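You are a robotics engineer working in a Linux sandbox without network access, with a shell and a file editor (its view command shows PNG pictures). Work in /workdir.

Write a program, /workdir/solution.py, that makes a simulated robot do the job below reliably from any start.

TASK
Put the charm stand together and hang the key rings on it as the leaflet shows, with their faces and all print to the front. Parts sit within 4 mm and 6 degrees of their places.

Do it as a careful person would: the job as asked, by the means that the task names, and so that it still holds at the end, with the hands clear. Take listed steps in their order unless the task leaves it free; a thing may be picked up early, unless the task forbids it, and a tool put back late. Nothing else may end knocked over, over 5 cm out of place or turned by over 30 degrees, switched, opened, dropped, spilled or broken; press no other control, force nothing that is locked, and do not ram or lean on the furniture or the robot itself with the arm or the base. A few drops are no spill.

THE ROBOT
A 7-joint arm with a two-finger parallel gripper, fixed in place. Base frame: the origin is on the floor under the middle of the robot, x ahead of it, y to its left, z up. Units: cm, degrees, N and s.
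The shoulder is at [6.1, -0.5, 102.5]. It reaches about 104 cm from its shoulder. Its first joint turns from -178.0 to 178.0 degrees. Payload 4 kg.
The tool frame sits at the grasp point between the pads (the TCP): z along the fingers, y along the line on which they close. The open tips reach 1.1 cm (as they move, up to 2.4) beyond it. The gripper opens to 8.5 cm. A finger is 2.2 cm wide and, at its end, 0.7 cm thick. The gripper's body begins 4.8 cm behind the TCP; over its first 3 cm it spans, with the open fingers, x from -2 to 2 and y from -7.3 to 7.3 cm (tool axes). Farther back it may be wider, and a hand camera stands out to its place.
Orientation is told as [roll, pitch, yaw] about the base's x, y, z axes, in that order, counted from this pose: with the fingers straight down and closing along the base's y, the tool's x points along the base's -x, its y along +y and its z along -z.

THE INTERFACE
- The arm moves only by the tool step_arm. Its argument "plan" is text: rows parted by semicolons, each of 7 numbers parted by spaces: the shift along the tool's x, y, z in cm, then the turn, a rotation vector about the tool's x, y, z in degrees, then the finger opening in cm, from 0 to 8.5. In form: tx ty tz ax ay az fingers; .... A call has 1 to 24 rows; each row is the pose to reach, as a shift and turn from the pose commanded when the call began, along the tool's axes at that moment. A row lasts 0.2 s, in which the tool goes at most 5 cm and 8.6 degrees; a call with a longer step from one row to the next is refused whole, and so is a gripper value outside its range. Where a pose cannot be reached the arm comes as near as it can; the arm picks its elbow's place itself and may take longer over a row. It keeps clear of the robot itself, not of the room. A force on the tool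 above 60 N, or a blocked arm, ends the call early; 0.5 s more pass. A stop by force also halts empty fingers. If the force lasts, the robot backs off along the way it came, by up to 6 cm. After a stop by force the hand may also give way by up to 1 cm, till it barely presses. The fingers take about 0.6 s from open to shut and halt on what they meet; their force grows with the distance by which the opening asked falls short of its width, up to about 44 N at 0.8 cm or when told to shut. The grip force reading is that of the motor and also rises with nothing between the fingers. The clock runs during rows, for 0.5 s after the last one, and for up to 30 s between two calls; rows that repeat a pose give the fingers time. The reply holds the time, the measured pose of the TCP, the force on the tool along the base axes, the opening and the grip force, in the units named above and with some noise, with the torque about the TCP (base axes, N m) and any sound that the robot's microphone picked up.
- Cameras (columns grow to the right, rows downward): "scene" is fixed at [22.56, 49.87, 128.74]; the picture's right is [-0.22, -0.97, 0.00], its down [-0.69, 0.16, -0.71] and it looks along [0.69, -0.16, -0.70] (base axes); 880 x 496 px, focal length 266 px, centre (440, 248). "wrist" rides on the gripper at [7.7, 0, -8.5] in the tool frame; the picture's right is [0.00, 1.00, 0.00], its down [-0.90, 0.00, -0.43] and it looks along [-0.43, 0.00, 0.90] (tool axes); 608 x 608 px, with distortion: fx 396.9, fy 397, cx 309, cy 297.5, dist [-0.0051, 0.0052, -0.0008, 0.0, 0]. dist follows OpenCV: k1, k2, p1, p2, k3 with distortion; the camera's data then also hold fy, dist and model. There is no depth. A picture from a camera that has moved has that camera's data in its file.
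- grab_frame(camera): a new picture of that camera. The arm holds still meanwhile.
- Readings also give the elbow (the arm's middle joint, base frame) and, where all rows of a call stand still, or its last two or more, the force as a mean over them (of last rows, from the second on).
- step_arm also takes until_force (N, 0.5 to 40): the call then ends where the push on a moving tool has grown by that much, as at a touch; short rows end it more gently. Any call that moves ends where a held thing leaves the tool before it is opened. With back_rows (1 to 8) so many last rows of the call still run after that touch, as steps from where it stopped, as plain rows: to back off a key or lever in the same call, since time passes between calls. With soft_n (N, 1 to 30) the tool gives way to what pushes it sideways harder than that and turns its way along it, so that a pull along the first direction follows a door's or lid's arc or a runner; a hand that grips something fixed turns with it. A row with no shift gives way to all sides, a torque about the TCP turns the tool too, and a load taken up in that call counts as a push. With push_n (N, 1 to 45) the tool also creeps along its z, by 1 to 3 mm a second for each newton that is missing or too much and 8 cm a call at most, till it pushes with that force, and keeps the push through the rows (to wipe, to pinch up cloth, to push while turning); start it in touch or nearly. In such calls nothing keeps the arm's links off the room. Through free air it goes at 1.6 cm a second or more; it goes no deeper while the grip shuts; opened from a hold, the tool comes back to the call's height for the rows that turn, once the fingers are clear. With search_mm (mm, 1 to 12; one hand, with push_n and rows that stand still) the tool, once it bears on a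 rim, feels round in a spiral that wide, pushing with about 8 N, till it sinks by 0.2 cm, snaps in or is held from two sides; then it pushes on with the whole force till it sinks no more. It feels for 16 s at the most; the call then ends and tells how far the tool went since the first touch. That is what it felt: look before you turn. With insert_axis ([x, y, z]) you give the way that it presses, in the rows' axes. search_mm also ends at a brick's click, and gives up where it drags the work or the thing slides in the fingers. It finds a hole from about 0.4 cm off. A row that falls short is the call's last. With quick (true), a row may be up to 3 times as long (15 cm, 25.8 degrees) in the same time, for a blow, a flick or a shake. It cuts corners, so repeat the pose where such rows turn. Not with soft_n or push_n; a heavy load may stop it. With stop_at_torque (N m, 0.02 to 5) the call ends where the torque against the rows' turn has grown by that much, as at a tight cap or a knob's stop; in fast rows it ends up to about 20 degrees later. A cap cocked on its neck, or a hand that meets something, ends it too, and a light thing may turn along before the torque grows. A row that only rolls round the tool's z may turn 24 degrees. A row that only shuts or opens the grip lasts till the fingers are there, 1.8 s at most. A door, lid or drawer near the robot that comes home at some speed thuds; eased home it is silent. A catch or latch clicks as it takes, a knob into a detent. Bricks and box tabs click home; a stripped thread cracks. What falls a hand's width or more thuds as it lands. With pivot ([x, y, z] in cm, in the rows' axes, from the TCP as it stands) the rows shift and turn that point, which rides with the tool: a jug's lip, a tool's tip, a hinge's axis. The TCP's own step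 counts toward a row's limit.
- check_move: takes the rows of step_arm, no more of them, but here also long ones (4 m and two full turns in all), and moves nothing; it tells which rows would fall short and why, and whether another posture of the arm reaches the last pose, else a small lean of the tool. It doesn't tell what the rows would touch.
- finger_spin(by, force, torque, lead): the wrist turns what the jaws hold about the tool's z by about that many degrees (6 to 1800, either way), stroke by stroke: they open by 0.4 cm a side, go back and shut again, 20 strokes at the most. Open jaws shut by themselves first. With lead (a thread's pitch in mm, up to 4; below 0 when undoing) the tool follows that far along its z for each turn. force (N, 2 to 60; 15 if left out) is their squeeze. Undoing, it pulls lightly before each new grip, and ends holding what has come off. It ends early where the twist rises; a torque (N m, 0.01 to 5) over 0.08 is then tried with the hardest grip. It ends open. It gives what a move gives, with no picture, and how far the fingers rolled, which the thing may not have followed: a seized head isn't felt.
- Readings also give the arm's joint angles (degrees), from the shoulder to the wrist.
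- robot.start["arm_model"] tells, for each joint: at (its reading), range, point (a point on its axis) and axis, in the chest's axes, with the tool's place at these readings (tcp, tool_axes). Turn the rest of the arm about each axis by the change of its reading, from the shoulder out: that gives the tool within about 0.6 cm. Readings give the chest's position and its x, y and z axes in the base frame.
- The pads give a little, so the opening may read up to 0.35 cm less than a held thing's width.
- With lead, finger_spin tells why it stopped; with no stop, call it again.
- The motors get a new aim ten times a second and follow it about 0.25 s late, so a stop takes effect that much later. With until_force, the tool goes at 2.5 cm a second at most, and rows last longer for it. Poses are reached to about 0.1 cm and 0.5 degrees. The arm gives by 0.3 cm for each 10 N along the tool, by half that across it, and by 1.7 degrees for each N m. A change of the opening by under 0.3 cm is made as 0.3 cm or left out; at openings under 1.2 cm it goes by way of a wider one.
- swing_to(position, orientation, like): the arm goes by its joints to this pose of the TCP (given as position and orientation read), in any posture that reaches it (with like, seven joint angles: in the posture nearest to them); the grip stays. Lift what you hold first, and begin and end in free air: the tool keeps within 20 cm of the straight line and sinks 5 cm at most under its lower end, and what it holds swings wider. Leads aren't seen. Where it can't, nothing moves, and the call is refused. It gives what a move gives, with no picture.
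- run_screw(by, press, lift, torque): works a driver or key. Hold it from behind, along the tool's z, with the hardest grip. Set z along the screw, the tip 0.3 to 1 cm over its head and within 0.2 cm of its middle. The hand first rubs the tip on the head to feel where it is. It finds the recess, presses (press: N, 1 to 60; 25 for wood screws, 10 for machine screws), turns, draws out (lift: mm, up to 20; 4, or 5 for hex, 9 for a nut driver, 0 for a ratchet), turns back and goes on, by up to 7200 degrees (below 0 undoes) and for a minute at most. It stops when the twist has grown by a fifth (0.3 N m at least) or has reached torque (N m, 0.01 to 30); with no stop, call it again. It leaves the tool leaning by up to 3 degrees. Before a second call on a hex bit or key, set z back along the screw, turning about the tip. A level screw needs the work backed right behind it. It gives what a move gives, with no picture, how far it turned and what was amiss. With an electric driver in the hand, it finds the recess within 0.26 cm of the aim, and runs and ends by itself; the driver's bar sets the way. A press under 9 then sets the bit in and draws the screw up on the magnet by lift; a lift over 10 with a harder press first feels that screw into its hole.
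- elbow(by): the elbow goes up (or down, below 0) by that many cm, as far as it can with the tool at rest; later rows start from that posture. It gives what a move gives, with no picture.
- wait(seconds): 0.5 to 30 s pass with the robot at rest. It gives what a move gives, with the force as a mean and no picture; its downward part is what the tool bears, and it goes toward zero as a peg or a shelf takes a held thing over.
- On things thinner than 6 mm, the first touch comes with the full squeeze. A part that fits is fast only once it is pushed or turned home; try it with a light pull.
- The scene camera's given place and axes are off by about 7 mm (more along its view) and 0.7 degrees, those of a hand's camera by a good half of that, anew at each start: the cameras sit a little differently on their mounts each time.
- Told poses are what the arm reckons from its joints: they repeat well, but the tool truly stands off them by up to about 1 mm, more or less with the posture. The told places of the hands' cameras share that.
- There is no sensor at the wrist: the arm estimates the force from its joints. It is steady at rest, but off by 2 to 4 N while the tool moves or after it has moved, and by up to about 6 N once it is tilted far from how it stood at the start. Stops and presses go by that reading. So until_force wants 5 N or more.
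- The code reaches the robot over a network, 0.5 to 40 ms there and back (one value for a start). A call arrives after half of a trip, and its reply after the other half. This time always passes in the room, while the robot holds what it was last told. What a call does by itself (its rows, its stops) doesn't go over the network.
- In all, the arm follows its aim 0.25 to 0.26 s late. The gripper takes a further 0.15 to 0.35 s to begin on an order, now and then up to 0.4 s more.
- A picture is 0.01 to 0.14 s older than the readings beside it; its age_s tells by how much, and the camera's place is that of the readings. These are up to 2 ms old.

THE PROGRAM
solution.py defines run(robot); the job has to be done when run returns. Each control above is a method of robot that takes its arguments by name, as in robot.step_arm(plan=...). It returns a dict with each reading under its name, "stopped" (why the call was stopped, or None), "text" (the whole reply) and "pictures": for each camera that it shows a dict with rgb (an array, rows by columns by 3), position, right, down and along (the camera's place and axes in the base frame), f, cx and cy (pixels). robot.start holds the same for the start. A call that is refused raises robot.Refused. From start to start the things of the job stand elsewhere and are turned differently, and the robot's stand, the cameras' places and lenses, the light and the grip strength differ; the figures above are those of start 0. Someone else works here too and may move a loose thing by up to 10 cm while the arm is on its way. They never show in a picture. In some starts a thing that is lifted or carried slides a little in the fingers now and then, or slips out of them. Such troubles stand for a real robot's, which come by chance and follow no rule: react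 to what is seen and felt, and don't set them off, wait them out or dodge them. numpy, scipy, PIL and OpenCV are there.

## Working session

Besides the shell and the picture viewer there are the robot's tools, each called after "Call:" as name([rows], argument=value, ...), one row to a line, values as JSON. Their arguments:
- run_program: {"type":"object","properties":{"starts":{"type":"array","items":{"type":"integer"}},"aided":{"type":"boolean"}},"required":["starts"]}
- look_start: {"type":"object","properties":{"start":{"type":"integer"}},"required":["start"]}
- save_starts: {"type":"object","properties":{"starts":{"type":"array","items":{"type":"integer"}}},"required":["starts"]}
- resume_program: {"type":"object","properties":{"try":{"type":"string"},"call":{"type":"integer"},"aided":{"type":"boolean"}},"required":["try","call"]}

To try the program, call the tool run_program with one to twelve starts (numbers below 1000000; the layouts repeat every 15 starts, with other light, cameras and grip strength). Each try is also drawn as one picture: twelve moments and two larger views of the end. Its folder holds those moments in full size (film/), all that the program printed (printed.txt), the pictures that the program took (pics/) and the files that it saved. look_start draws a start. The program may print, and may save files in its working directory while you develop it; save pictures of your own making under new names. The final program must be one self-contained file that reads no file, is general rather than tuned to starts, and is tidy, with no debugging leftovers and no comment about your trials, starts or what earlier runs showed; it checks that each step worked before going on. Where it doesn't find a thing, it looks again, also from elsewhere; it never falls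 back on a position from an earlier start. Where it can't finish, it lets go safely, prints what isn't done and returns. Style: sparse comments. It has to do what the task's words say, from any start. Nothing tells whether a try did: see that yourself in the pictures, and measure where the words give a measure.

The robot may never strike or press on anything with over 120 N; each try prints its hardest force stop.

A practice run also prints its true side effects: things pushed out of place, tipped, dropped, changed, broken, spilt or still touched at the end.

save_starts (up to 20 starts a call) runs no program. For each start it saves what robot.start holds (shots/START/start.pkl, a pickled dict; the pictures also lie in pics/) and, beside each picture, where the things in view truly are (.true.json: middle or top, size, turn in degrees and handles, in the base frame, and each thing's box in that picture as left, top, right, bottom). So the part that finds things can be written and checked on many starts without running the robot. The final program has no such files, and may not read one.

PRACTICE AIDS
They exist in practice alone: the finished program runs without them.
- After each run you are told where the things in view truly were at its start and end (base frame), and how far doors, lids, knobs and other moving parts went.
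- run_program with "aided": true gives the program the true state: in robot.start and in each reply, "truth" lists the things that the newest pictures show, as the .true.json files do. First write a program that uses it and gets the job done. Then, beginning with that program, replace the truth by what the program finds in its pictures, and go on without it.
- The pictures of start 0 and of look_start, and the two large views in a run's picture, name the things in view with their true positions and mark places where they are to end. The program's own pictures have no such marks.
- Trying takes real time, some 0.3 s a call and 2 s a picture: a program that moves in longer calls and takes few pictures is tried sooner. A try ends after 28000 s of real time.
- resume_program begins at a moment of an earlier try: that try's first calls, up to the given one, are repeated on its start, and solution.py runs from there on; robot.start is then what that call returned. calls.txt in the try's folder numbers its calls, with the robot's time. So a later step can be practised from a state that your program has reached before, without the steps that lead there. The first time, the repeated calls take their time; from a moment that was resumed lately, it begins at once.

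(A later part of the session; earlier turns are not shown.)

```bash
cd /workdir; ls; ls dev dev/src; wc -l dev/src/*
```

```text
dev
pics
runs
shots
solution.py
start0
dev:
devtail.py
leaf0.npy
lib0.py
m1.py
m10.py
m2.py
m3.py
m4.py
m5.py
m6.py
m7.py
m8.py
m9.py
meas0.py
mont.py
mount0.npy
src
t1.py
world1.pkl
world11.pkl
world12.pkl
world2.pkl
world4.pkl
world5.pkl
world6.pkl
world7.pkl
world9.pkl
x_survey.py

dev/src:
a_geom.py
b_shapes.py
c2_find.py
c_view.py
d_arm.py
  145 dev/src/a_geom.py
  176 dev/src/b_shapes.py
  190 dev/src/c2_find.py
  147 dev/src/c_view.py
   78 dev/src/d_arm.py
  736 total
```

```bash
cd /workdir; cat dev/src/a_geom.py dev/src/b_shapes.py
```

```text
"""Builds the charm stand of the leaflet and hangs the key rings on it. Units: cm, degrees, N."""
import heapq
import itertools

import cv2
import numpy as np
from scipy import ndimage
from scipy.spatial.transform import Rotation

X, Y, Z = np.eye(3)
TABLE = 74.0


class Trouble(Exception):
    """A step that can't be done."""


# ---------------------------------------------------------------- frames

def turn(vector):
    return cv2.Rodrigues(np.radians(np.asarray(vector, float)))[0]


def turn_of(R):
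    return Rotation.from_matrix(R[:3, :3]).as_rotvec(degrees=True)


def frame(p=(0, 0, 0), R=None):
    T = np.eye(4)
    T[:3, 3] = p
    if R is not None:
        T[:3, :3] = R
    return T


def shift(x=0.0, y=0.0, z=0.0):
    return frame((x, y, z))


def flat(x, y, yaw, z=TABLE):
    return frame((x, y, z), turn(Z * yaw))


def nudge(d):
    return frame(d[:3], turn(d[3:6]))


def inv(T):
    return frame(-T[:3, :3].T @ T[:3, 3], T[:3, :3].T)


def carry(T, P):
    return np.asarray(P, float) @ T[:3, :3].T + T[:3, 3]


def gap(A, B):
    """Shift and turn from A to B, in A's axes."""
    D = inv(A) @ B
    return np.r_[D[:3, 3], turn_of(D)]


def yaw_of(T):
    return np.degrees(np.arctan2(T[1, 0], T[0, 0]))


def wrap(a):
    return (a + 180.0) % 360.0 - 180.0


def norm(v):
    return np.linalg.norm(v, axis=-1)


def heading(a):
    return np.array([np.cos(np.radians(a)), np.sin(np.radians(a)), 0.0])


# ---------------------------------------------------------------- shapes

class Shape:
    """Edge samples for fitting to pictures, and boxes for hiding and for clearance."""

    def __init__(self, pitch=0.3, on_hand=False):
        self.pitch, self.on_hand = pitch, on_hand
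        self.P, self.T, self.D = (np.zeros((0, 3)) for _ in range(3))
        self.edge = np.zeros(0, int)
        self.boxes = np.zeros((0, 2, 3))

    def samples(self, P, T, dark=0.0):
        self.edge = np.r_[self.edge, np.full(len(P), self.edge[-1] + 1 if len(self.edge) else 0)]
        self.P = np.r_[self.P, P]
        self.T = np.r_[self.T, T + 0 * P]
        self.D = np.r_[self.D, dark + 0 * P]
        return self

    def line(self, a, b, dark=0.0):
        a, b = np.array(a, float), np.array(b, float)
        n = max(3, int(norm(b - a) / self.pitch))
        t = (np.arange(n) + 1.0) / (n + 1)
        return self.samples(a + t[:, None] * (b - a), (b - a) / norm(b - a), dark)

    def rect(self, x, y, z, dark=False):
        c = np.array([(x[0], y[0], z), (x[1], y[0], z), (x[1], y[1], z), (x[0], y[1], z)], float)
        for a, b in zip(c, np.roll(c, -1, 0)):
            self.line(a, b, np.cross(Z, b - a) / norm(b - a) * dark)
        return self

    def circle(self, centre, r, u=X, v=Y, dark=False):
        a = np.linspace(0, 2 * np.pi, max(12, int(2 * np.pi * r / self.pitch)), endpoint=False)[:, None]
        out = np.cos(a) * u + np.sin(a) * v
        return self.samples(centre + r * out, np.cos(a) * v - np.sin(a) * u, -out * dark)

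    def prism(self, outline, u, v, w, half):
        c = np.array([a * u + b * v for a, b in outline])
        for a, b in zip(c, np.roll(c, -1, 0)):
            self.line(a - w * half, b - w * half).line(a + w * half, b + w * half)
            self.line(a - w * half, a + w * half)
        return self

    def box(self, x, y, z):
        lo_hi = np.sort(np.array([x, y, z], float), axis=1).T
        self.boxes = np.r_[self.boxes, [[lo_hi.mean(0), (lo_hi[1] - lo_hi[0]) / 2]]]
        return self

    def slab(self, x, y, top):
        self.rect((-x, x), (-y, y), top).box((-x, x), (-y, y), (0, top))
        return self


def blocked(eye, P, T, boxes, grow=-0.02):
    """Which points the boxes (in frame T) hide from the eye."""
    Ti = inv(T)
    o = carry(Ti, eye)
    d = carry(Ti, P) - o
    d = np.where(np.abs(d) < 1e-9, 1e-9, d)[:, None]
    a = (boxes[:, 0] - boxes[:, 1] - grow - o) / d
    b = (boxes[:, 0] + boxes[:, 1] + grow - o) / d
    near, far = np.minimum(a, b).max(2), np.maximum(a, b).min(2)
    return ((near < far) & (near < 1) & (far > 0)).any(1)


def box_distance(P, T, boxes):
    q = np.abs(carry(inv(T), P)[..., None, :] - boxes[:, 0]) - boxes[:, 1]
    return (norm(np.maximum(q, 0)) + np.minimum(q.max(-1), 0)).min(-1)


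# ---------------------------------------------------------------- the kit
# Each part has x to the right, y to the back and z up from its foot.

BASE_TOP, SLOT_X, SLOT_Y, RECESS, TAG_SLOT_Y = 2.4, 11.2, 3.0, (6.2, -5.5), -6.6
TAB, STEP_TOP, PANEL_TOP, NOTCH = 1.9, 13.1, 21.9, 1.5
NOTCHES = ((-3.0, STEP_TOP), (1.0, PANEL_TOP), (3.6, PANEL_TOP))
RAIL_TOP, HEADER_TOP, PEGS = 3.2, 7.8, (-7.5, -2.5, 2.5, 7.5)
HALF = 0.45
RING_Z, RING_R = 4.55, 1.22
TAG_TOP, DISH_TOP, DISH_R = 4.2, 2.2, 2.6
SHEET_UP = np.array([0.0, 0.5, 0.866])
RACK_SLOTS = [(x, y) for y in (-3.0, 3.0) for x in (-9.3, -3.1, 3.1, 9.3)]


def notch(middle, rim, floor):
    return [(middle - 0.48, rim), (middle - 0.48, floor), (middle + 0.48, floor), (middle + 0.48, rim)]


def base_shape():
    s = Shape().slab(13.5, 8.5, BASE_TOP)
    for side in (-1, 1):
        s.rect(side * SLOT_X + np.array([-0.48, 0.48]), (SLOT_Y - 3.52, SLOT_Y + 3.52), BASE_TOP, dark=True)
        s.circle((side * RECESS[0], RECESS[1], BASE_TOP), 2.15, dark=True)
    return s.rect((-2.55, 2.55), (TAG_SLOT_Y - 0.18, TAG_SLOT_Y + 0.18), BASE_TOP, dark=True)


def panel_shape():
    low, mid, high = (notch(y, top, top - NOTCH) for y, top in NOTCHES)
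    outline = [(-5.2, TAB), (-5.2, STEP_TOP), *low, (-0.8, STEP_TOP), (-0.8, PANEL_TOP), *mid, *high,
               (5.2, PANEL_TOP), (5.2, TAB)]
    s = Shape(0.25).prism(outline, Y, Z, X, HALF)
    for (y0, z0), (y1, z1) in zip(outline, outline[1:]):
        if z0 == z1:
            s.box((-HALF, HALF), (y0, y1), (TAB, z0))
    return s.box((-HALF, HALF), (-3.5, 3.5), (0, TAB + 1))


def board_shape(top):
    outline = [(-13, 0), *notch(-SLOT_X, 0, NOTCH), *notch(SLOT_X, 0, NOTCH), (13, 0)]
    s = Shape(0.25).prism(outline + [(13, top), (-13, top)], X, Z, Y, HALF)
    for (x0, z0), (x1, z1) in zip(outline, outline[1:]):
        if z0 == z1:
            s.box((x0, x1), (-HALF, HALF), (z0, top))
    return s


def rail_shape():
    s = board_shape(RAIL_TOP)
    for x in PEGS:
        s.box((x - 0.25, x + 0.25), (-3.15, -HALF), (2.0, 2.9))
    return s


def rack_shape():
    s = Shape().slab(12.4, 4.5, 1.6)
    for x, y in RACK_SLOTS:
        s.rect((x - 2.15, x + 2.15), (y - 0.53, y + 0.53), 1.6, dark=True)
    return s


def tag_shape():
    s = Shape(0.2).prism([(-2.5, 0), (2.5, 0), (2.5, TAG_TOP), (-2.5, TAG_TOP)], X, Z, Y, 0.15)
    return s.box((-2.5, 2.5), (-0.15, 0.15), (0, TAG_TOP))


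def dish_shape():
    s = Shape(0.25).circle(Z * DISH_TOP, DISH_R).circle(Z * DISH_TOP, 2.22)
    for x, y in ((2.6, 1.0), (2.3, 1.8), (1.8, 2.3), (1.0, 2.6)):
        s.box((-x, x), (-y, y), (0, DISH_TOP - 0.05))
    return s


def charm_shape():
    s = Shape(0.15).circle(Z * RING_Z, RING_R, X, Z)
    return s.box((-1.95, 1.95), (-0.4, 0.4), (0, 3.2)).box((-1.3, 1.3), (-0.1, 0.1), (3.2, 5.8))


def leaflet_shape():
    at = lambda x, v, n=0.0: X * x + SHEET_UP * v + np.cross(X, SHEET_UP) * n + Z * 0.2
    s = Shape(0.8)
    corners = [at(-21, 0), at(21, 0), at(21, 29.7), at(-21, 29.7)]
    for a, b in zip(corners, corners[1:] + corners[:1]):
        s.line(a, b, np.cross(b - a, np.cross(X, SHEET_UP)) / norm(b - a))
    for v in np.arange(0, 29, 3.0):
        s.box((-21, 21), (v * SHEET_UP[1] + 0.1, 19), (0, (v + 3) * SHEET_UP[2]))
    return s


def group(*members):
    """One shape made of several (shape, frame)."""
    s = Shape()
    for shape, T in members:
        for e in np.unique(shape.edge):
            i = shape.edge == e
            s.samples(carry(T, shape.P[i]), shape.T[i], shape.D[i])
        s.boxes = np.r_[s.boxes, shape.boxes + [T[:3, 3], (0, 0, 0)]]
    return s


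BASE, PANEL, RAIL, HEADER, RACK = base_shape(), panel_shape(), rail_shape(), board_shape(HEADER_TOP), rack_shape()
TAG, DISH, CHARM, LEAFLET = tag_shape(), dish_shape(), charm_shape(), leaflet_shape()
PANEL_BLOCK, TAG_BLOCK = Shape().slab(6.5, 5.0, 2.4), Shape(0.2).slab(3.3, 1.8, 1.6)
BOARD_BLOCK = Shape().box((-3.5, 3.5), (-8, 8), (0, 1.6))
POT = Shape().box((-1.9, 1.9), (-1.9, 1.9), (0, 3.6))
PANEL_SEATS = [shift(-3.8, 0, 0.5), shift(3.8, 0, 0.5)]
BOARD_SEATS = [shift(0, y, 0.5) for y in (-6.0, 0.0, 6.0)]
TAG_SEAT = shift(z=0.4)
PANEL_SET = group((PANEL_BLOCK, shift()), *[(PANEL, T) for T in PANEL_SEATS])
BOARD_SET = group((BOARD_BLOCK, shift()), *zip((RAIL, RAIL, HEADER), BOARD_SEATS))
TAG_SET = group((TAG_BLOCK, shift()), (TAG, TAG_SEAT))


# ---------------------------------------------------------------- the hand

PIXEL_ORIGIN = -0.5


def tip_reach(width):
    """How far the finger tips stand beyond the TCP."""
    return np.sqrt(5.75 ** 2 - (width / 2 - 0.57) ** 2) - 3.3


def finger_balls(width):
    h, e = width / 2, tip_reach(width)
    a = 0.8 * (1 - width / 8.5)
    inner, outer = (h + 0.75, e - 4.45), (h + 2.45, e - 5.1)
    knuckle = (3.06 + 3.15 * np.cos(a) + 0.38 * np.sin(a), -8.35 + 3.15 * np.sin(a) - 0.38 * np.cos(a))
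    rods = [((h + 0.36, e - 0.36), (h + 0.7, e - 3.4), 0.36, 0.7, 1.1, 6), (inner, outer, 0.7, 0.6, 1.5, 3),
            ((1.32, -7.75), inner, 0.65, 0.65, 2.0, 6), (outer, knuckle, 0.6, 0.75, 2.0, 6),
            (knuckle, (3.06, -8.35), 0.75, 0.9, 1.5, 3)]
    balls = []
    for p, q, r0, r1, half, count in rods:
        for t in np.linspace(0, 1, count):
            (y, z), r = np.add(p, t * np.subtract(q, p)), r0 + t * (r1 - r0)
            balls += [(x, side * y, z, r) for x in (r - half, 0, half - r) for side in (-1, 1)]
    return np.array(balls)


def body_balls():
    balls = [(0, y, -6.6, 1.9) for y in (-1.5, 0, 1.5)]
    balls += [(x, y, -5.3, 0.55) for x in (-1.2, 1.2) for y in np.linspace(-1.6, 1.6, 5)]
    balls += [(0, 0, -z, 3.9) for z in np.arange(10.5, 32, 2.5)]
    balls += [(2.6 * np.cos(a), 2.6 * np.sin(a), -9.2, 1.3) for a in np.arange(0, 6.2, np.pi / 4)]
    balls += [(8.2, 0, -9.6, 2.0), (6.0, 0, -11.0, 1.0)]
    balls += [(-4.9, y, z, 1.4) for y in (-0.7, 0.7) for z in (-9.1, -10.8)]
    balls += [(5.7, y, -15.2, 1.8) for y in (-3.4, -1.1, 1.1, 3.4)]
    return np.array(balls)


BODY_BALLS = body_balls()


def hand_balls(width):
    """The hand as spheres (x, y, z, radius) in the tool's frame."""
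    return np.r_[finger_balls(width), BODY_BALLS]


def hand_mask(view):
    mask = np.zeros(view.rgb.shape[:2], np.uint8)
    balls = hand_balls(view.width)
    balls = balls[(balls[:, 2] > -10) & (balls[:, 0] < 5)]
    Q = carry(inv(view.cam) @ view.tool, balls[:, :3])
    for q, uv, r in zip(Q, view.pixels(Q), balls[:, 3]):
        if q[2] > 2:
            cv2.circle(mask, (int(uv[0]), int(uv[1])), int((r + 0.2) * view.f[0] / q[2]), 1, -1)
    return mask > 0


def pad_shape(width):
    s = Shape(0.15, on_hand=True)
    e = tip_reach(width)
    for y in (-width / 2, width / 2):
        s.line((0.9, y, e - 0.02), (-0.7, y, e - 0.02), -Z).line((-1.05, y, e - 0.4), (-1.05, y, e - 3.5), X)
    return s
```

```bash
cd /workdir; cat dev/src/c_view.py dev/src/c2_find.py dev/src/d_arm.py
```

```text
# ---------------------------------------------------------------- pictures

DOWNWARD = np.diag([-1.0, 1.0, -1.0])


def tool_frame(reading):
    R = Rotation.from_euler('xyz', reading['orientation'], degrees=True).as_matrix()
    return frame(reading['position'], R @ DOWNWARD)


class View:
    """A picture with its camera. `mount` is the camera's true frame within its told one."""

    def __init__(self, pic, tool, width, mount=None):
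        u, _, vt = np.linalg.svd(np.array([pic['right'], pic['down'], pic['along']], float).T)
        self.told = frame(pic['position'], u @ vt)
        self.tool, self.width = tool, width
        self.f = np.array([pic['f'], pic.get('fy', pic['f'])])
        self.centre = np.array([pic['cx'], pic['cy']])
        self.dist = np.asarray(pic.get('dist', np.zeros(5)), float)
        self.rgb = np.ascontiguousarray(pic['rgb'][..., :3])
        self.smooth = cv2.GaussianBlur(self.rgb.astype(np.float32), (0, 0), 0.6)
        self.size = np.array(self.rgb.shape[1::-1])
        self.cast = np.ones(3, np.float32)
        self.remount(np.eye(4) if mount is None else mount)

    def remount(self, mount):
        self.mount = mount
        self.hand = hand_mask(self)

    @property
    def cam(self):
        return self.told @ self.mount

    @property
    def eye(self):
        return self.cam[:3, 3]

    def pixels(self, Q):
        """Pixels of points given in the camera's frame."""
        z = np.maximum(Q[..., 2], 1e-3)
        x, y = np.clip(Q[..., 0] / z, -3, 3), np.clip(Q[..., 1] / z, -3, 3)
        k1, k2, p1, p2, k3 = self.dist[:5]
        r = np.minimum(x * x + y * y, 2.0)
        g = 1 + r * (k1 + r * (k2 + r * k3))
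        uv = np.stack([x * g + 2 * p1 * x * y + p2 * (r + 2 * x * x),
                       y * g + p1 * (r + 2 * y * y) + 2 * p2 * x * y], -1)
        return uv * self.f + self.centre + PIXEL_ORIGIN

    def project(self, P):
        return self.pixels(carry(inv(self.cam), P))

    def rays(self, uv):
        uv = np.asarray(uv, float)
        Q = np.concatenate([(uv - self.centre) / self.f, np.ones(uv.shape[:-1] + (1,))], -1)
        for _ in range(2):
            Q[..., :2] += (uv - self.pixels(Q)) / self.f
        return Q @ self.cam[:3, :3].T

    def on_level(self, uv, z):
        d = self.rays(uv)
        return self.eye + d * (z - self.eye[2]) / np.minimum(d[..., 2:], -1e-3)

    def open_at(self, uv, margin=3):
        """Which pixels lie in the picture and off the hand."""
        inside = ((uv > margin) & (uv < self.size - 1 - margin)).all(-1)
        ij = np.clip(np.rint(uv), 0, self.size - 1).astype(int)
        return inside & ~self.hand[ij[..., 1], ij[..., 0]]

    def sample(self, uv, image=None):
        image = self.smooth if image is None else image
        grid = uv.reshape(uv.shape[0], -1, 2).astype(np.float32)
        out = cv2.remap(image, grid[..., 0], grid[..., 1], cv2.INTER_LINEAR, borderMode=cv2.BORDER_REPLICATE)
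        return out.reshape(uv.shape[:-1] + image.shape[2:])


def find_edges(view, shape, T, reach, others=()):
    """Looks across each visible edge sample for the picture's edge: indices, pixels, normals, weights."""
    P = carry(T, shape.P)
    uv = view.project(P)
    along = view.project(P + 0.05 * shape.T @ T[:3, :3].T) - uv
    step = norm(along) / 0.05 * shape.pitch
    ok = (view.open_at(uv) | shape.on_hand) & (step > 0.4)
    for U, boxes in [(T, shape.boxes), *others]:
        if len(boxes) and ok.any():
            ok[ok] = ~blocked(view.eye, P[ok], U, boxes)
    i = np.flatnonzero(ok)
    if not len(i):
        return i, np.zeros((0, 2)), np.zeros((0, 2)), np.zeros(0)
    uv, t = uv[i], along[i] / norm(along[i])[:, None]
    n = t[:, ::-1] * (-1, 1)
    s = np.arange(-reach - 2, reach + 2.01, 0.5)
    grid = uv[:, None, None] + s[:, None, None] * n[:, None, None] + np.array([-1.0, 0, 1])[:, None] * t[:, None, None]
    colour = view.sample(grid).mean(2)
    slope = (colour[:, 2:] - colour[:, :-2]) / (40 + colour[:, 1:-1].mean(2, keepdims=True)) * 100
    light = slope.mean(2)
    strength = np.sqrt(light ** 2 + 4 * ((slope - light[..., None]) ** 2).mean(2))
    dark = np.sign(((view.project(P[i] + 0.05 * shape.D[i] @ T[:3, :3].T) - uv) * n).sum(1))
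    strength[light * dark[:, None] > 0] = 0
    s = s[2:-2]
    a, b, c = strength[:, :-2], strength[:, 1:-1], strength[:, 2:]
    score = np.where((b >= a) & (b > c) & (b > 2.0), np.sqrt(b) / (1 + (s / (0.6 * reach)) ** 2), 0)
    k, row = score.argmax(1), np.arange(len(i))
    a, b, c = a[row, k], b[row, k], c[row, k]
    found = uv + n * (s[k] + 0.25 * (a - c) / np.minimum(a - 2 * b + c, -1e-6))[:, None]
    weight = (score[row, k] > 0) * (view.open_at(found) | shape.on_hand)
    weight = weight * np.minimum(b / 6, 1) * np.minimum(step[i] / 2.5, 1)

    # Parallel edges of the shape that nearly coincide in the picture can't be told apart.
    d = uv[:, None] - uv[None]
    across, lengthwise = np.abs((d * n[:, None]).sum(2)), np.abs((d * t[:, None]).sum(2))
    twin = (across < 2.5) & (lengthwise < step[i][:, None]) & (np.abs(t @ t.T) > 0.9)
    twin &= shape.edge[i][:, None] != shape.edge[i]
    return i, found, n, weight * np.where(twin.any(1), 0.15, 1.0)


class Fit:
    """Fits parameters x so that shapes lie on the edges of pictures.

    `scene(x)` lists (view, shape, the shape's frame, the camera's frame, others that hide it).
    `spread` is how far each parameter is expected to lie from zero."""

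    def __init__(self, scene, spread, reaches=(6, 4, 2.5, 2), start=None):
        spread = np.asarray(spread, float)
        self.x = np.zeros(len(spread)) if start is None else np.array(start, float)
        for reach in reaches:
            self.matches = [find_edges(v, s, T, reach, others) for v, s, T, _, others in scene(self.x)]
            weight = np.concatenate([m[3] for m in self.matches])
            r = self.misses(scene, self.x)
            J = np.stack([(self.misses(scene, self.x + 1e-3 * e) - r) * 1e3 for e in np.eye(len(spread))], 1)
            d = np.zeros(len(spread))
            for soft in np.geomspace(0.8, 0.22, 6) * reach:
                w = weight / (1 + ((r + J @ d) / soft) ** 2) ** 2
                H = J.T @ (J * w[:, None]) + np.diag(1 / spread ** 2)
                d = -np.linalg.solve(H, J.T @ (w * r) + (self.x / spread ** 2))
            self.x = self.x + d
        self.miss = r + J @ d
        hit = (np.abs(self.miss) < 1.0) & (weight > 0)
        self.seen, self.hits = len(hit), int(hit.sum())
        self.share = self.hits / max(self.seen, 1)
        self.doubt = np.sqrt(np.diag(np.linalg.inv(H)))

    def misses(self, scene, x):
        return np.concatenate([((v.pixels(carry(inv(cam) @ T, s.P[i])) - found) * n).sum(1)
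                               for (v, s, T, cam, _), (i, found, n, _) in zip(scene(x), self.matches)])


# ---------------------------------------------------------------- finding things

CELL = 0.33
HUES = {'orange': (8, 32), 'yellow': (36, 62), 'green': (95, 158), 'teal': (158, 190), 'blue': (198, 235),
        'pink': (318, 353), 'red': (340, 368)}


def settle(views, shape, T, spread=(1, 1, 0.1, 0.01, 0.01, 4), reaches=(8, 6, 4, 2.5, 2), others=()):
    """The frame near T in which the shape fits the pictures best, and that fit."""
    fit = Fit(lambda x: [(v, shape, T @ nudge(x), v.cam, others) for v in views], spread, reaches)
    return T @ nudge(fit.x), fit


def warmth(view):
    c = view.smooth + 8
    return np.clip(np.log(c[..., 0] / c[..., 2]), -0.1, 0.8)


def tinted(view, colour, least=0.4):
    """Where the picture has that strong colour."""
    h, s, v = cv2.split(cv2.cvtColor(view.smooth / 255 / view.cast, cv2.COLOR_RGB2HSV))
    lo, hi = HUES[colour]
    return (((h - lo) % 360 <= hi - lo) & (s > least) & (v > 0.08)).astype(np.float32)


class Plan:
    """A level map of what pictures show, as seen from above."""

    def __init__(self, views, z, middle=(52, 15), radius=72):
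        self.z, self.middle = z, np.array(middle[:2], float)
        self.half = int(radius / CELL)
        steps = np.arange(-self.half, self.half + 1) * CELL
        P = np.stack(np.broadcast_arrays(middle[0] + steps[None], middle[1] + steps[:, None], z), -1)
        self.maps = [(v, uv, v.open_at(uv)) for v in views for uv in [v.project(P)]]
        self.seen = np.any([ok for _, _, ok in self.maps], 0)

    def layers(self, image_of):
        return np.array([np.where(ok, v.sample(uv, image_of(v)), np.nan) for v, uv, ok in self.maps])

    def least(self, image_of):
        m = np.fmin.reduce(self.layers(image_of))
        return np.where(self.seen, m, np.nanmedian(m)).astype(np.float32)

    def mean(self, image_of):
        m = self.layers(image_of)
        return (np.nansum(m, 0) / np.maximum(np.isfinite(m).sum(0), 1)).astype(np.float32)

    def place(self, row, column, yaw=0.0):
        xy = self.middle + turn(Z * yaw)[:2, :2] @ (np.array([column, row]) - self.half) * CELL
        return flat(xy[0], xy[1], yaw)

    def turned(self, image, yaw):
        M = cv2.getRotationMatrix2D((self.half, self.half), float(yaw), 1.0)
        return cv2.warpAffine(image, M, image.shape[::-1], borderMode=cv2.BORDER_REPLICATE)

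    def peaks(self, score, count, apart):
        score, out = score.copy(), []
        for _ in range(count):
            row, column = np.unravel_index(score.argmax(), score.shape)
            out.append((score[row, column], row, column))
            cv2.circle(score, (int(column), int(row)), int(apart / CELL), -9, -1)
        return out

    def rectangles(self, image, a, b, count, step=3):
        """Likely frames of a rectangle, 2a by 2b, that is higher inside than round about."""
        def slid(m, d, axis):
            return np.roll(m, -int(round(d / CELL)), axis)

        found = []
        for yaw in range(0, 180, step):
            m = self.turned(image, yaw)
            sides = []
            for axis, long, far in ((0, a, b), (1, b, a)):
                size = (max(int(2 * long / CELL) - 2, 1) | 1, 1)
                strip = cv2.blur(m, size[::-1] if axis else size)
                sides += [slid(strip, s * max(far - 0.5, 0), axis) - slid(strip, s * (far + 0.6), axis) for s in (-1, 1)]
            sides = np.minimum(sides, 0.3)
            score = sides.mean(0) + 0.5 * sides.min(0)
            found += [(s, self.place(r, c, yaw)) for s, r, c in self.peaks(score, 3, 3)]
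        kept = []
        for _, T in sorted(found, key=lambda f: -f[0]):
            if all(norm(T[:2, 3] - U[:2, 3]) > 2 or abs(np.sin(np.radians(yaw_of(T) - yaw_of(U)))) > 0.2 for U in kept):
                kept.append(T)
        return kept[:count]


def best_fit(views, shape, guesses, least, others=()):
    """The frame that fits best among those near the guesses, or None."""
    fits = [settle(views, shape, T, reaches=(7, 4, 2.5), others=others) for T in guesses]
    fits = [(fit.share, T) for T, fit in fits if fit.seen > 0.2 * len(shape.P) and fit.share > least]
    return settle(views, shape, max(fits, key=lambda f: f[0])[1], others=others)[0] if fits else None


def both_ways(frames):
    return [T @ frame(R=turn(Z * a)) for T in frames for a in (0, 180)]


def facing_robot(frames):
    return [T for T in both_ways(frames) if T[:3, 1] @ (T[:3, 3] - SHOULDER) > 0]


def find_base(views, **area):
    plan = Plan(views, TABLE + BASE_TOP, **area)
    return best_fit(views, BASE, both_ways(plan.rectangles(plan.least(warmth), 13.5, 8.5, 2)), 0.65)


def find_rack(views, **area):
    plan = Plan(views, TABLE + 1.6, **area)
    return best_fit(views, RACK, facing_robot(plan.rectangles(plan.mean(warmth), 12.4, 4.5, 3)), 0.5)


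def find_panels(views, **area):
    plan = Plan(views, TABLE + 2.4, **area)
    return best_fit(views, PANEL_SET, both_ways(plan.rectangles(plan.least(warmth), 6.5, 5.0, 4, 4)), 0.5)


def find_boards(views, **area):
    plan = Plan(views, TABLE + 0.5 + RAIL_TOP, **area)
    rails = both_ways(plan.rectangles(plan.least(warmth), 13, HALF, 2, 2))
    return best_fit(views, BOARD_SET, [T @ shift(y=y) for T in rails for y in (0, 6)], 0.55)


def find_tag(views, **area):
    plan = Plan(views, TABLE + 1.6, **area)
    return best_fit(views, TAG_SET, facing_robot(plan.rectangles(plan.mean(warmth), 3.3, 1.8, 5, 6)), 0.6)


def ring_kernel(inner, outer):
    r = norm(np.moveaxis(np.mgrid[-13:14, -13:14], 0, -1)) * CELL
    k = ((r >= inner) & (r <= outer)).astype(np.float32)
    return k / k.sum()


def find_dish(views, colour, level=TABLE, **area):
    plan = Plan(views, level + DISH_TOP, **area)
    tint = plan.mean(lambda v: tinted(v, colour, 0.33))
    score = cv2.filter2D(tint, -1, ring_kernel(1.9, 2.5) - ring_kernel(3.1, 3.8))
    guesses = [shift(z=level - TABLE) @ plan.place(r, c) for s, r, c in plan.peaks(score, 2, 3) if s > 0.5]
    return best_fit(views, DISH, guesses, 0.5)


def find_pots(views, known):
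    """Small brightly coloured things that aren't part of the kit."""
    plan = Plan(views, TABLE + 3.0)
    tint = plan.mean(lambda v: tinted(v, 'red', 0.5) + tinted(v, 'teal'))
    score = cv2.filter2D(tint, -1, ring_kernel(0, 1.3) - ring_kernel(2.6, 3.4))
    pots = [plan.place(r, c) for s, r, c in plan.peaks(score, 6, 4) if s > 0.55]
    return [T for T in pots if all(box_distance(T[:3, 3] + Z, U, boxes) > 1 for U, boxes in known)]


def find_leaflets(views):
    """Frames of upright white sheets, from their foot lines."""
    plan = Plan(views, TABLE + 0.2)
    light = plan.mean(lambda v: np.log(v.smooth.min(2) + 8))
    busy = plan.least(lambda v: np.minimum(cv2.blur(np.abs(cv2.Laplacian(np.log(v.smooth[..., 1] + 8), -1)), (5, 5)), 0.05))
    found = []
    for yaw in range(-180, 180, 2):
        strip = cv2.blur(plan.turned(light, yaw), (int(36 / CELL) | 1, 1))
        print_ = cv2.blur(plan.turned(busy, yaw), (int(36 / CELL) | 1, 21))
        score = np.roll(strip, -1, 0) - np.roll(strip, 1, 0) + 12 * (np.roll(print_, -20, 0) - 2 * np.roll(print_, 13, 0))
        found += [(s, plan.place(r, c, yaw)) for s, r, c in plan.peaks(score, 1, 20)]
    found = [T for _, T in sorted(found, key=lambda f: -f[0]) if T[:3, 1] @ (T[:3, 3] - SHOULDER) > 30]
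    return best_fit(views, LEAFLET, [T @ shift(x) for T in found[:1] for x in range(-10, 11, 2)], 0.4)


def calibrate(views, base):
    """How the camera truly sits, from the base's and the open finger pads' edges; also the base's frame."""
    pads = pad_shape(views[0].width)
    grips = [v for v in views if abs(v.width - views[0].width) < 0.1]
    held = np.mean([gap(LENS, inv(v.tool) @ v.told) for v in views], 0)
    tool = inv(LENS @ nudge(held))

    def scene(x):
        items = [(v, pads, v.told @ tool @ frame(x[6:9]), v.told @ nudge(x), ()) for v in grips]
        if base is not None:
            T = base @ nudge([x[9], x[10], x[11], 0, 0, x[12]])
            items += [(v, BASE, T, v.told @ nudge(x), ()) for v in views]
        return items

    start = np.r_[gap(np.eye(4), views[0].mount), np.zeros(7)]
    if base is None:
        spread, reaches = [0.6] * 3 + [0.001] * 10, (40, 30, 20, 10, 5, 3)
    else:
        spread, reaches = [0.6] * 3 + [0.5] * 3 + [0.02] * 3 + [1, 1, 0.1, 2], (6, 4, 2.5, 2, 2)
    x = Fit(scene, spread, reaches, start).x
    for v in views:
        v.remount(nudge(x))
    return nudge(x), inv(tool @ frame(x[6:9])) @ nudge(x)


# ---------------------------------------------------------------- the arm

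SHOULDER = np.array([6.0, 0.0, 102.5])
WRIST_BACK, UPPER_ARM, FOREARM = 31.0, 42.08, 31.43
LENS = frame((7.7, 0, -8.45), np.array([[0, -0.9027, -0.4303], [1, 0, 0], [0, -0.4303, 0.9027]]))


def aim(p, azimuth, tilt):
    """Tool frame at p: fingers leaning by `tilt` from straight down towards `azimuth`, camera uppermost."""
    return frame(p, turn(Z * azimuth) @ turn(Y * (180 - tilt)) @ np.diag([-1.0, -1.0, 1.0]))


def bearing(p):
    return np.degrees(np.arctan2(p[1] - SHOULDER[1], p[0] - SHOULDER[0]))


def stretch(T):
    """Distance of the wrist from the shoulder."""
    return norm(T[..., :3, 3] - WRIST_BACK * T[..., :3, 2] - SHOULDER)


def between(A, B, t):
    d = gap(A, B)
    return A @ nudge(d * t)


class Arm:
    def __init__(self, robot):
        self.robot = robot
        self.mount = np.eye(4)
        self.note(robot.start)
        self.grip = 8.5

    def note(self, reading):
        self.reading = reading
        self.T = tool_frame(reading)
        self.width = reading['width']
        self.force = np.array(reading['ft_force'], float)
        return reading

    def rows(self, poses, **options):
        plan = '; '.join(' '.join('%.3f' % v for v in (*gap(self.T, T), self.grip)) for T in poses)
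        return self.note(self.robot.step_arm(plan=plan, **options))

    def trace(self, waypoints, step, angle):
        """Rows along the waypoints, starting and ending gently."""
        points = [self.T, *waypoints]
        gaps = [gap(A, B) for A, B in zip(points, points[1:])]
        ends = np.r_[0, np.cumsum([max(norm(d[:3]) / step, norm(d[3:]) / angle, 1e-6) for d in gaps])]
        pace = np.ones(1)
        while pace.sum() < ends[-1]:
            i = np.arange(len(pace) + 1)
            pace = np.minimum(1.0, 0.4 * (1 + np.minimum(i, i[::-1])))
        out = []
        for s in np.cumsum(pace) / pace.sum() * ends[-1]:
            k = min(np.searchsorted(ends, s, 'right'), len(gaps)) - 1
            out.append(points[k] @ nudge(gaps[k] * (s - ends[k]) / (ends[k + 1] - ends[k])))
        return out

    def move(self, *waypoints, step=4.5, angle=8.0, rest=1, **options):
        """True if the move ran to its end."""
        poses = self.trace(waypoints, step, angle)
        poses += poses[-1:] * rest
        while poses:
            count = len(poses) if len(poses) <= 22 else min(22, len(poses) - 4)
            part, poses = poses[:count], poses[count:]
            d = gap(self.T, part[0])
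            if norm(d[:3]) > 4.9 or norm(d[3:]) > 8.5:
                part.insert(0, between(self.T, part[0], 0.5))
            if self.rows(part, **options)['stopped'] or norm(gap(self.T, part[-1])[:3]) > 2.5:
                return False
        return True

    def picture(self):
        pic = self.robot.grab_frame(camera='wrist')['pictures']['wrist']
        return View(pic, self.T, self.width, self.mount)
```

```bash
cd /workdir; cat dev/x_survey.py dev/devtail.py dev/m1.py dev/t1.py; cat dev/meas0.py | head -40
```

```text
PIXEL_ORIGIN=-0.5
def hand_mask(v): return np.zeros(v.rgb.shape[:2],bool)
def eye_pose(eye, azimuth, tilt):
    T=aim((0,0,0),azimuth,tilt); T[:3,3]=eye-T[:3,:3]@LENS[:3,3]; return T
def run(robot):
    a=Arm(robot)
    a.move(shift(z=max(0,116-a.T[2,3]))@a.T)
    first=True
    for az,r,h,tilt,spin in [(55,42,124,35,0),(30,36,122,25,0),(30,60,126,42,0),(8,62,126,42,0),(0,45,122,32,0)]:
        T=eye_pose(SHOULDER*(1,1,0)+heading(az)*r+Z*h,az+spin,tilt)
        if first:
            b=bearing(a.T[:3,3])
            U=eye_pose(SHOULDER*(1,1,0)+heading(b)*45+Z*128,b,30)
            o=Rotation.from_matrix(U[:3,:3]@DOWNWARD).as_euler('xyz',degrees=True)
            a.note(robot.swing_to(position=U[:3,3].tolist(),orientation=o.tolist(),like=[b,0,0,85,0,65,0])); first=False
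        a.move(T); a.note(robot.wait(seconds=0.5)); a.picture()

# DEV ONLY
import pickle as _pk, time as _tm
class _Log:
    def __init__(s, r): s._r=r; s.start=r.start; s.Refused=r.Refused; s.log=[('start',{},r.start)]
    def __getattr__(s, n):
        f=getattr(s._r,n)
        def g(**k):
            r=f(**k); s.log.append((n,k,r))
            if n!='grab_frame' and n!='check_move':
                ex=[l for l in r['text'].split('\n') if not l.startswith(('time','position','orientation','ft_','width','grasp_f','joint','elbow','chest'))]
                open('calls.log','a').write('  #%d %s%s t=%.0f p=%s w=%.2f F=%s q=%s %s'%(len(s.log)-1,n[:5],''.join(' %s=%s'%(a,b) for a,b in k.items() if a not in('plan','insert_axis','position','orientation','like','pivot')),r['time'],r['position'],r['width'],r['ft_force'],[int(a) for a in r['joint angles']],' | '.join(ex))+'\n')
            return r
        return g
_run=run
def run(robot):
    global LOG
    LOG=_Log(robot)
    try: _run(LOG)
    finally: _pk.dump(LOG.log,open('log.pkl','wb'))
def print(*a):
    t=' '.join(str(x) for x in a); open('calls.log','a').write(t+'\n')
import sys,pickle
sys.path.insert(0,'/workdir/dev')
exec(open('/workdir/dev/src/a_geom.py').read())
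exec(open('/workdir/dev/src/b_shapes.py').read())
exec(open('/workdir/dev/src/c_view.py').read())
exec(open('/workdir/dev/src/c2_find.py').read())
exec(open('/workdir/dev/src/d_arm.py').read())
from PIL import Image
def load(run,i,mount=None): return View(pickle.load(open(f'/workdir/runs/{run}/v{i}.pkl','rb'))['pictures']['wrist'],np.eye(4),8.5,mount)
def edge_offsets(items,shape,reach=2.5):
    rows={}
    for v,T,others in items:
        i,found,n,w=find_edges(v,shape,T,reach,others)
        if not len(i): continue
        f=lambda d:((v.project(carry(T,shape.P[i]+d))-found)*n).sum(1)
        r=f(0); J=np.stack([(f(e*1e-3)-r)*1e3 for e in np.eye(3)],1)
        for k,e in enumerate(shape.edge[i]): rows.setdefault(e,[]).append((*J[k],r[k],w[k]))
    for e in sorted(rows):
        a=np.array(rows[e]); J,r,w0=a[:,:3],a[:,3],a[:,4]; d=np.zeros(3)
        if w0.sum()<3: continue
        for s in (2,1,.7,.5,.5):
            w=w0/(1+((r+J@d)/s)**2)**2; H=J.T@(J*w[:,None])+np.eye(3)*30; d=-np.linalg.solve(H,J.T@(w*r))
        P=shape.P[shape.edge==e]; sd=np.sqrt(np.diag(np.linalg.inv(H)))
        print(e,'mid',P.mean(0).round(2),'dir',shape.T[shape.edge==e][0].round(1),'->',(P.mean(0)+d).round(3),'sd',sd.round(2),int(w.sum()))
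def draw(v,items,scale=2,crop=None,found=False):
    im=cv2.resize(v.rgb,None,fx=scale,fy=scale,interpolation=cv2.INTER_CUBIC)
    for shape,T,*o in items:
        i,fo,n,w=find_edges(v,shape,T,2.5,o[0] if o else ())
        uv=v.project(carry(T,shape.P[i]))
        for p,q,ww in zip(uv,fo,w):
            p=(p+.5)*scale-.5
            cv2.circle(im,(int(round(p[0])),int(round(p[1]))),1 if scale>2 else 0,(0,255,0) if ww>0 else (255,0,255),-1)
    if crop is not None:
        uv=np.concatenate([v.project(carry(T,s.P)) for s,T,*o in items]); lo=np.clip(uv.min(0)-crop,0,607)*scale; hi=np.clip(uv.max(0)+crop,0,608)*scale
        im=im[int(lo[1]):int(hi[1]),int(lo[0]):int(hi[0])]
    return im
def tile(ims,out,cols=2):
    h=max(i.shape[0] for i in ims); w=max(i.shape[1] for i in ims)
    ims=[np.pad(i,((0,h-i.shape[0]),(0,w-i.shape[1]),(0,0))) for i in ims]
    while len(ims)%cols: ims.append(ims[0]*0)
    Image.fromarray(np.vstack([np.hstack(ims[i:i+cols]) for i in range(0,len(ims),cols)])).save(out)
def logviews(run,mount=None):
    L=pickle.load(open(f'/workdir/runs/{run}/log.pkl','rb')); out={}; last=L[0][2]
    for i,(n,k,r) in enumerate(L):
        if n=='grab_frame' and k['camera']=='wrist':
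            v=View(r['pictures']['wrist'],tool_frame(last),last['width'],mount); v.truth=r.get('truth'); out[i]=v
        elif 'position' in r: last=r
    return out

RUNS={0:'005_start0',1:'005_start1',14:'007_start14',**{i:f'006_start{i}' for i in range(2,14)}}
import json
def truth(i):
    T={}
    for c in ['scene','wrist']:
        for t in json.load(open(f'/workdir/shots/{i}/pics/000_{c}.true.json'))['things']: T[(t['name'],tuple(t['centre']))]=t
    return list(T.values())
exec(open('/workdir/dev/m1.py').read())
import time
out={}
for i in map(int,sys.argv[1:]):
    t0=time.time()
    V=list(logviews(RUNS[i]).values()); tr=truth(i)
    m0,_=calibrate(V,None)
    B=find_base(V)
    if B is None: print(i,'no base'); continue
    m1,lens=calibrate(V,B); B=settle(V,BASE,B)[0]
    res=dict(base=B,rack=find_rack(V),panels=find_panels(V),boards=find_boards(V),tag=find_tag(V),pink=find_dish(V,'pink'),green=find_dish(V,'green'),leaf=find_leaflets(V))
    g=lambda n,k=0:[t for t in tr if n in t['name']][k]
    F=lambda t:flat(*t['centre'][:2],t['yaw'])
    ref=dict(base=F(g('base')),rack=F(g('orange'))@shift(9.3,3),panels=F(g('panel'))@shift(3.8),boards=F(g('header'))@shift(y=-6),tag=F(g('tag')),pink=F(g('pink')),green=F(g('green clay')))
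    s=f'{i} {gap(np.eye(4),m0)[:3].round(2)} {gap(np.eye(4),m1).round(2)}\n   '
    for k,T in res.items():
        if T is None: s+=f' {k}:NONE'
        elif k in ref: d=gap(ref[k],T); s+=f' {k}:{norm(d[:2]):.2f}'+(f'/{d[5]:.1f}' if k not in('pink','green') else '')
        else: s+=f' {k}:{T[:2,3].round(1)} {yaw_of(T):.0f}'
    known=[(res[k],sh.boxes) for k,sh in [('pink',DISH),('boards',BOARD_SET)] if res[k] is not None]
    res['pots']=find_pots(V,known)
    print(s,'pots',len(res['pots']),'t',round(time.time()-t0),flush=True)
    res['mount']=m1; pickle.dump(res,open(f'dev/world{i}.pkl','wb'))
import sys,pickle,numpy as np,cv2
sys.path.insert(0,'/workdir/dev')
from mont import *
def Rz(a):
    c,s=np.cos(np.radians(a)),np.sin(np.radians(a)); return np.array([[c,-s,0],[s,c,0],[0,0,1]])
def proj(c,P):
    q=(P-c['position'])@np.array([c['right'],c['down'],c['along']]).T
    return np.stack([c['cx']+c['f']*q[...,0]/q[...,2],c['cy']+c['f']*q[...,1]/q[...,2]],-1)
def ortho(c,O,U,W,ur,wr,s=30,pj=None,grid=1):
    u=np.arange(ur[0],ur[1],1/s); w=np.arange(wr[1],wr[0],-1/s)
    P=O+u[None,:,None]*U+w[:,None,None]*W
    uv=(pj(P) if pj else proj(c,P)).astype(np.float32)
    im=cv2.remap(c['rgb'],uv[...,0],uv[...,1],cv2.INTER_CUBIC).copy()
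    for a in np.arange(np.ceil(ur[0]),ur[1],grid):
        for b in np.arange(np.ceil(wr[0]),wr[1],grid):
            x,y=int(round((a-ur[0])*s)),int(round((wr[1]-b)*s))
            cv2.circle(im,(x,y),2 if (a%5==0 and b%5==0) else 0,(0,255,255),-1)
        cv2.putText(im,'%g'%a,(int((a-ur[0])*s)-5,im.shape[0]-3),0,.35,(0,255,0))
    for b in np.arange(np.ceil(wr[0]),wr[1],grid): cv2.putText(im,'%g'%b,(0,int((wr[1]-b)*s)+4),0,.35,(0,255,0))
    return im
if __name__=='__main__':
    R=Rz(-32)
    a=ortho(V('002_start0',2),np.array([64.3,31.9,76.4]),R[:,0],R[:,1],(-15,15),(-10,10),30)
    Image.fromarray(a).save('/workdir/pics/a.png')
```

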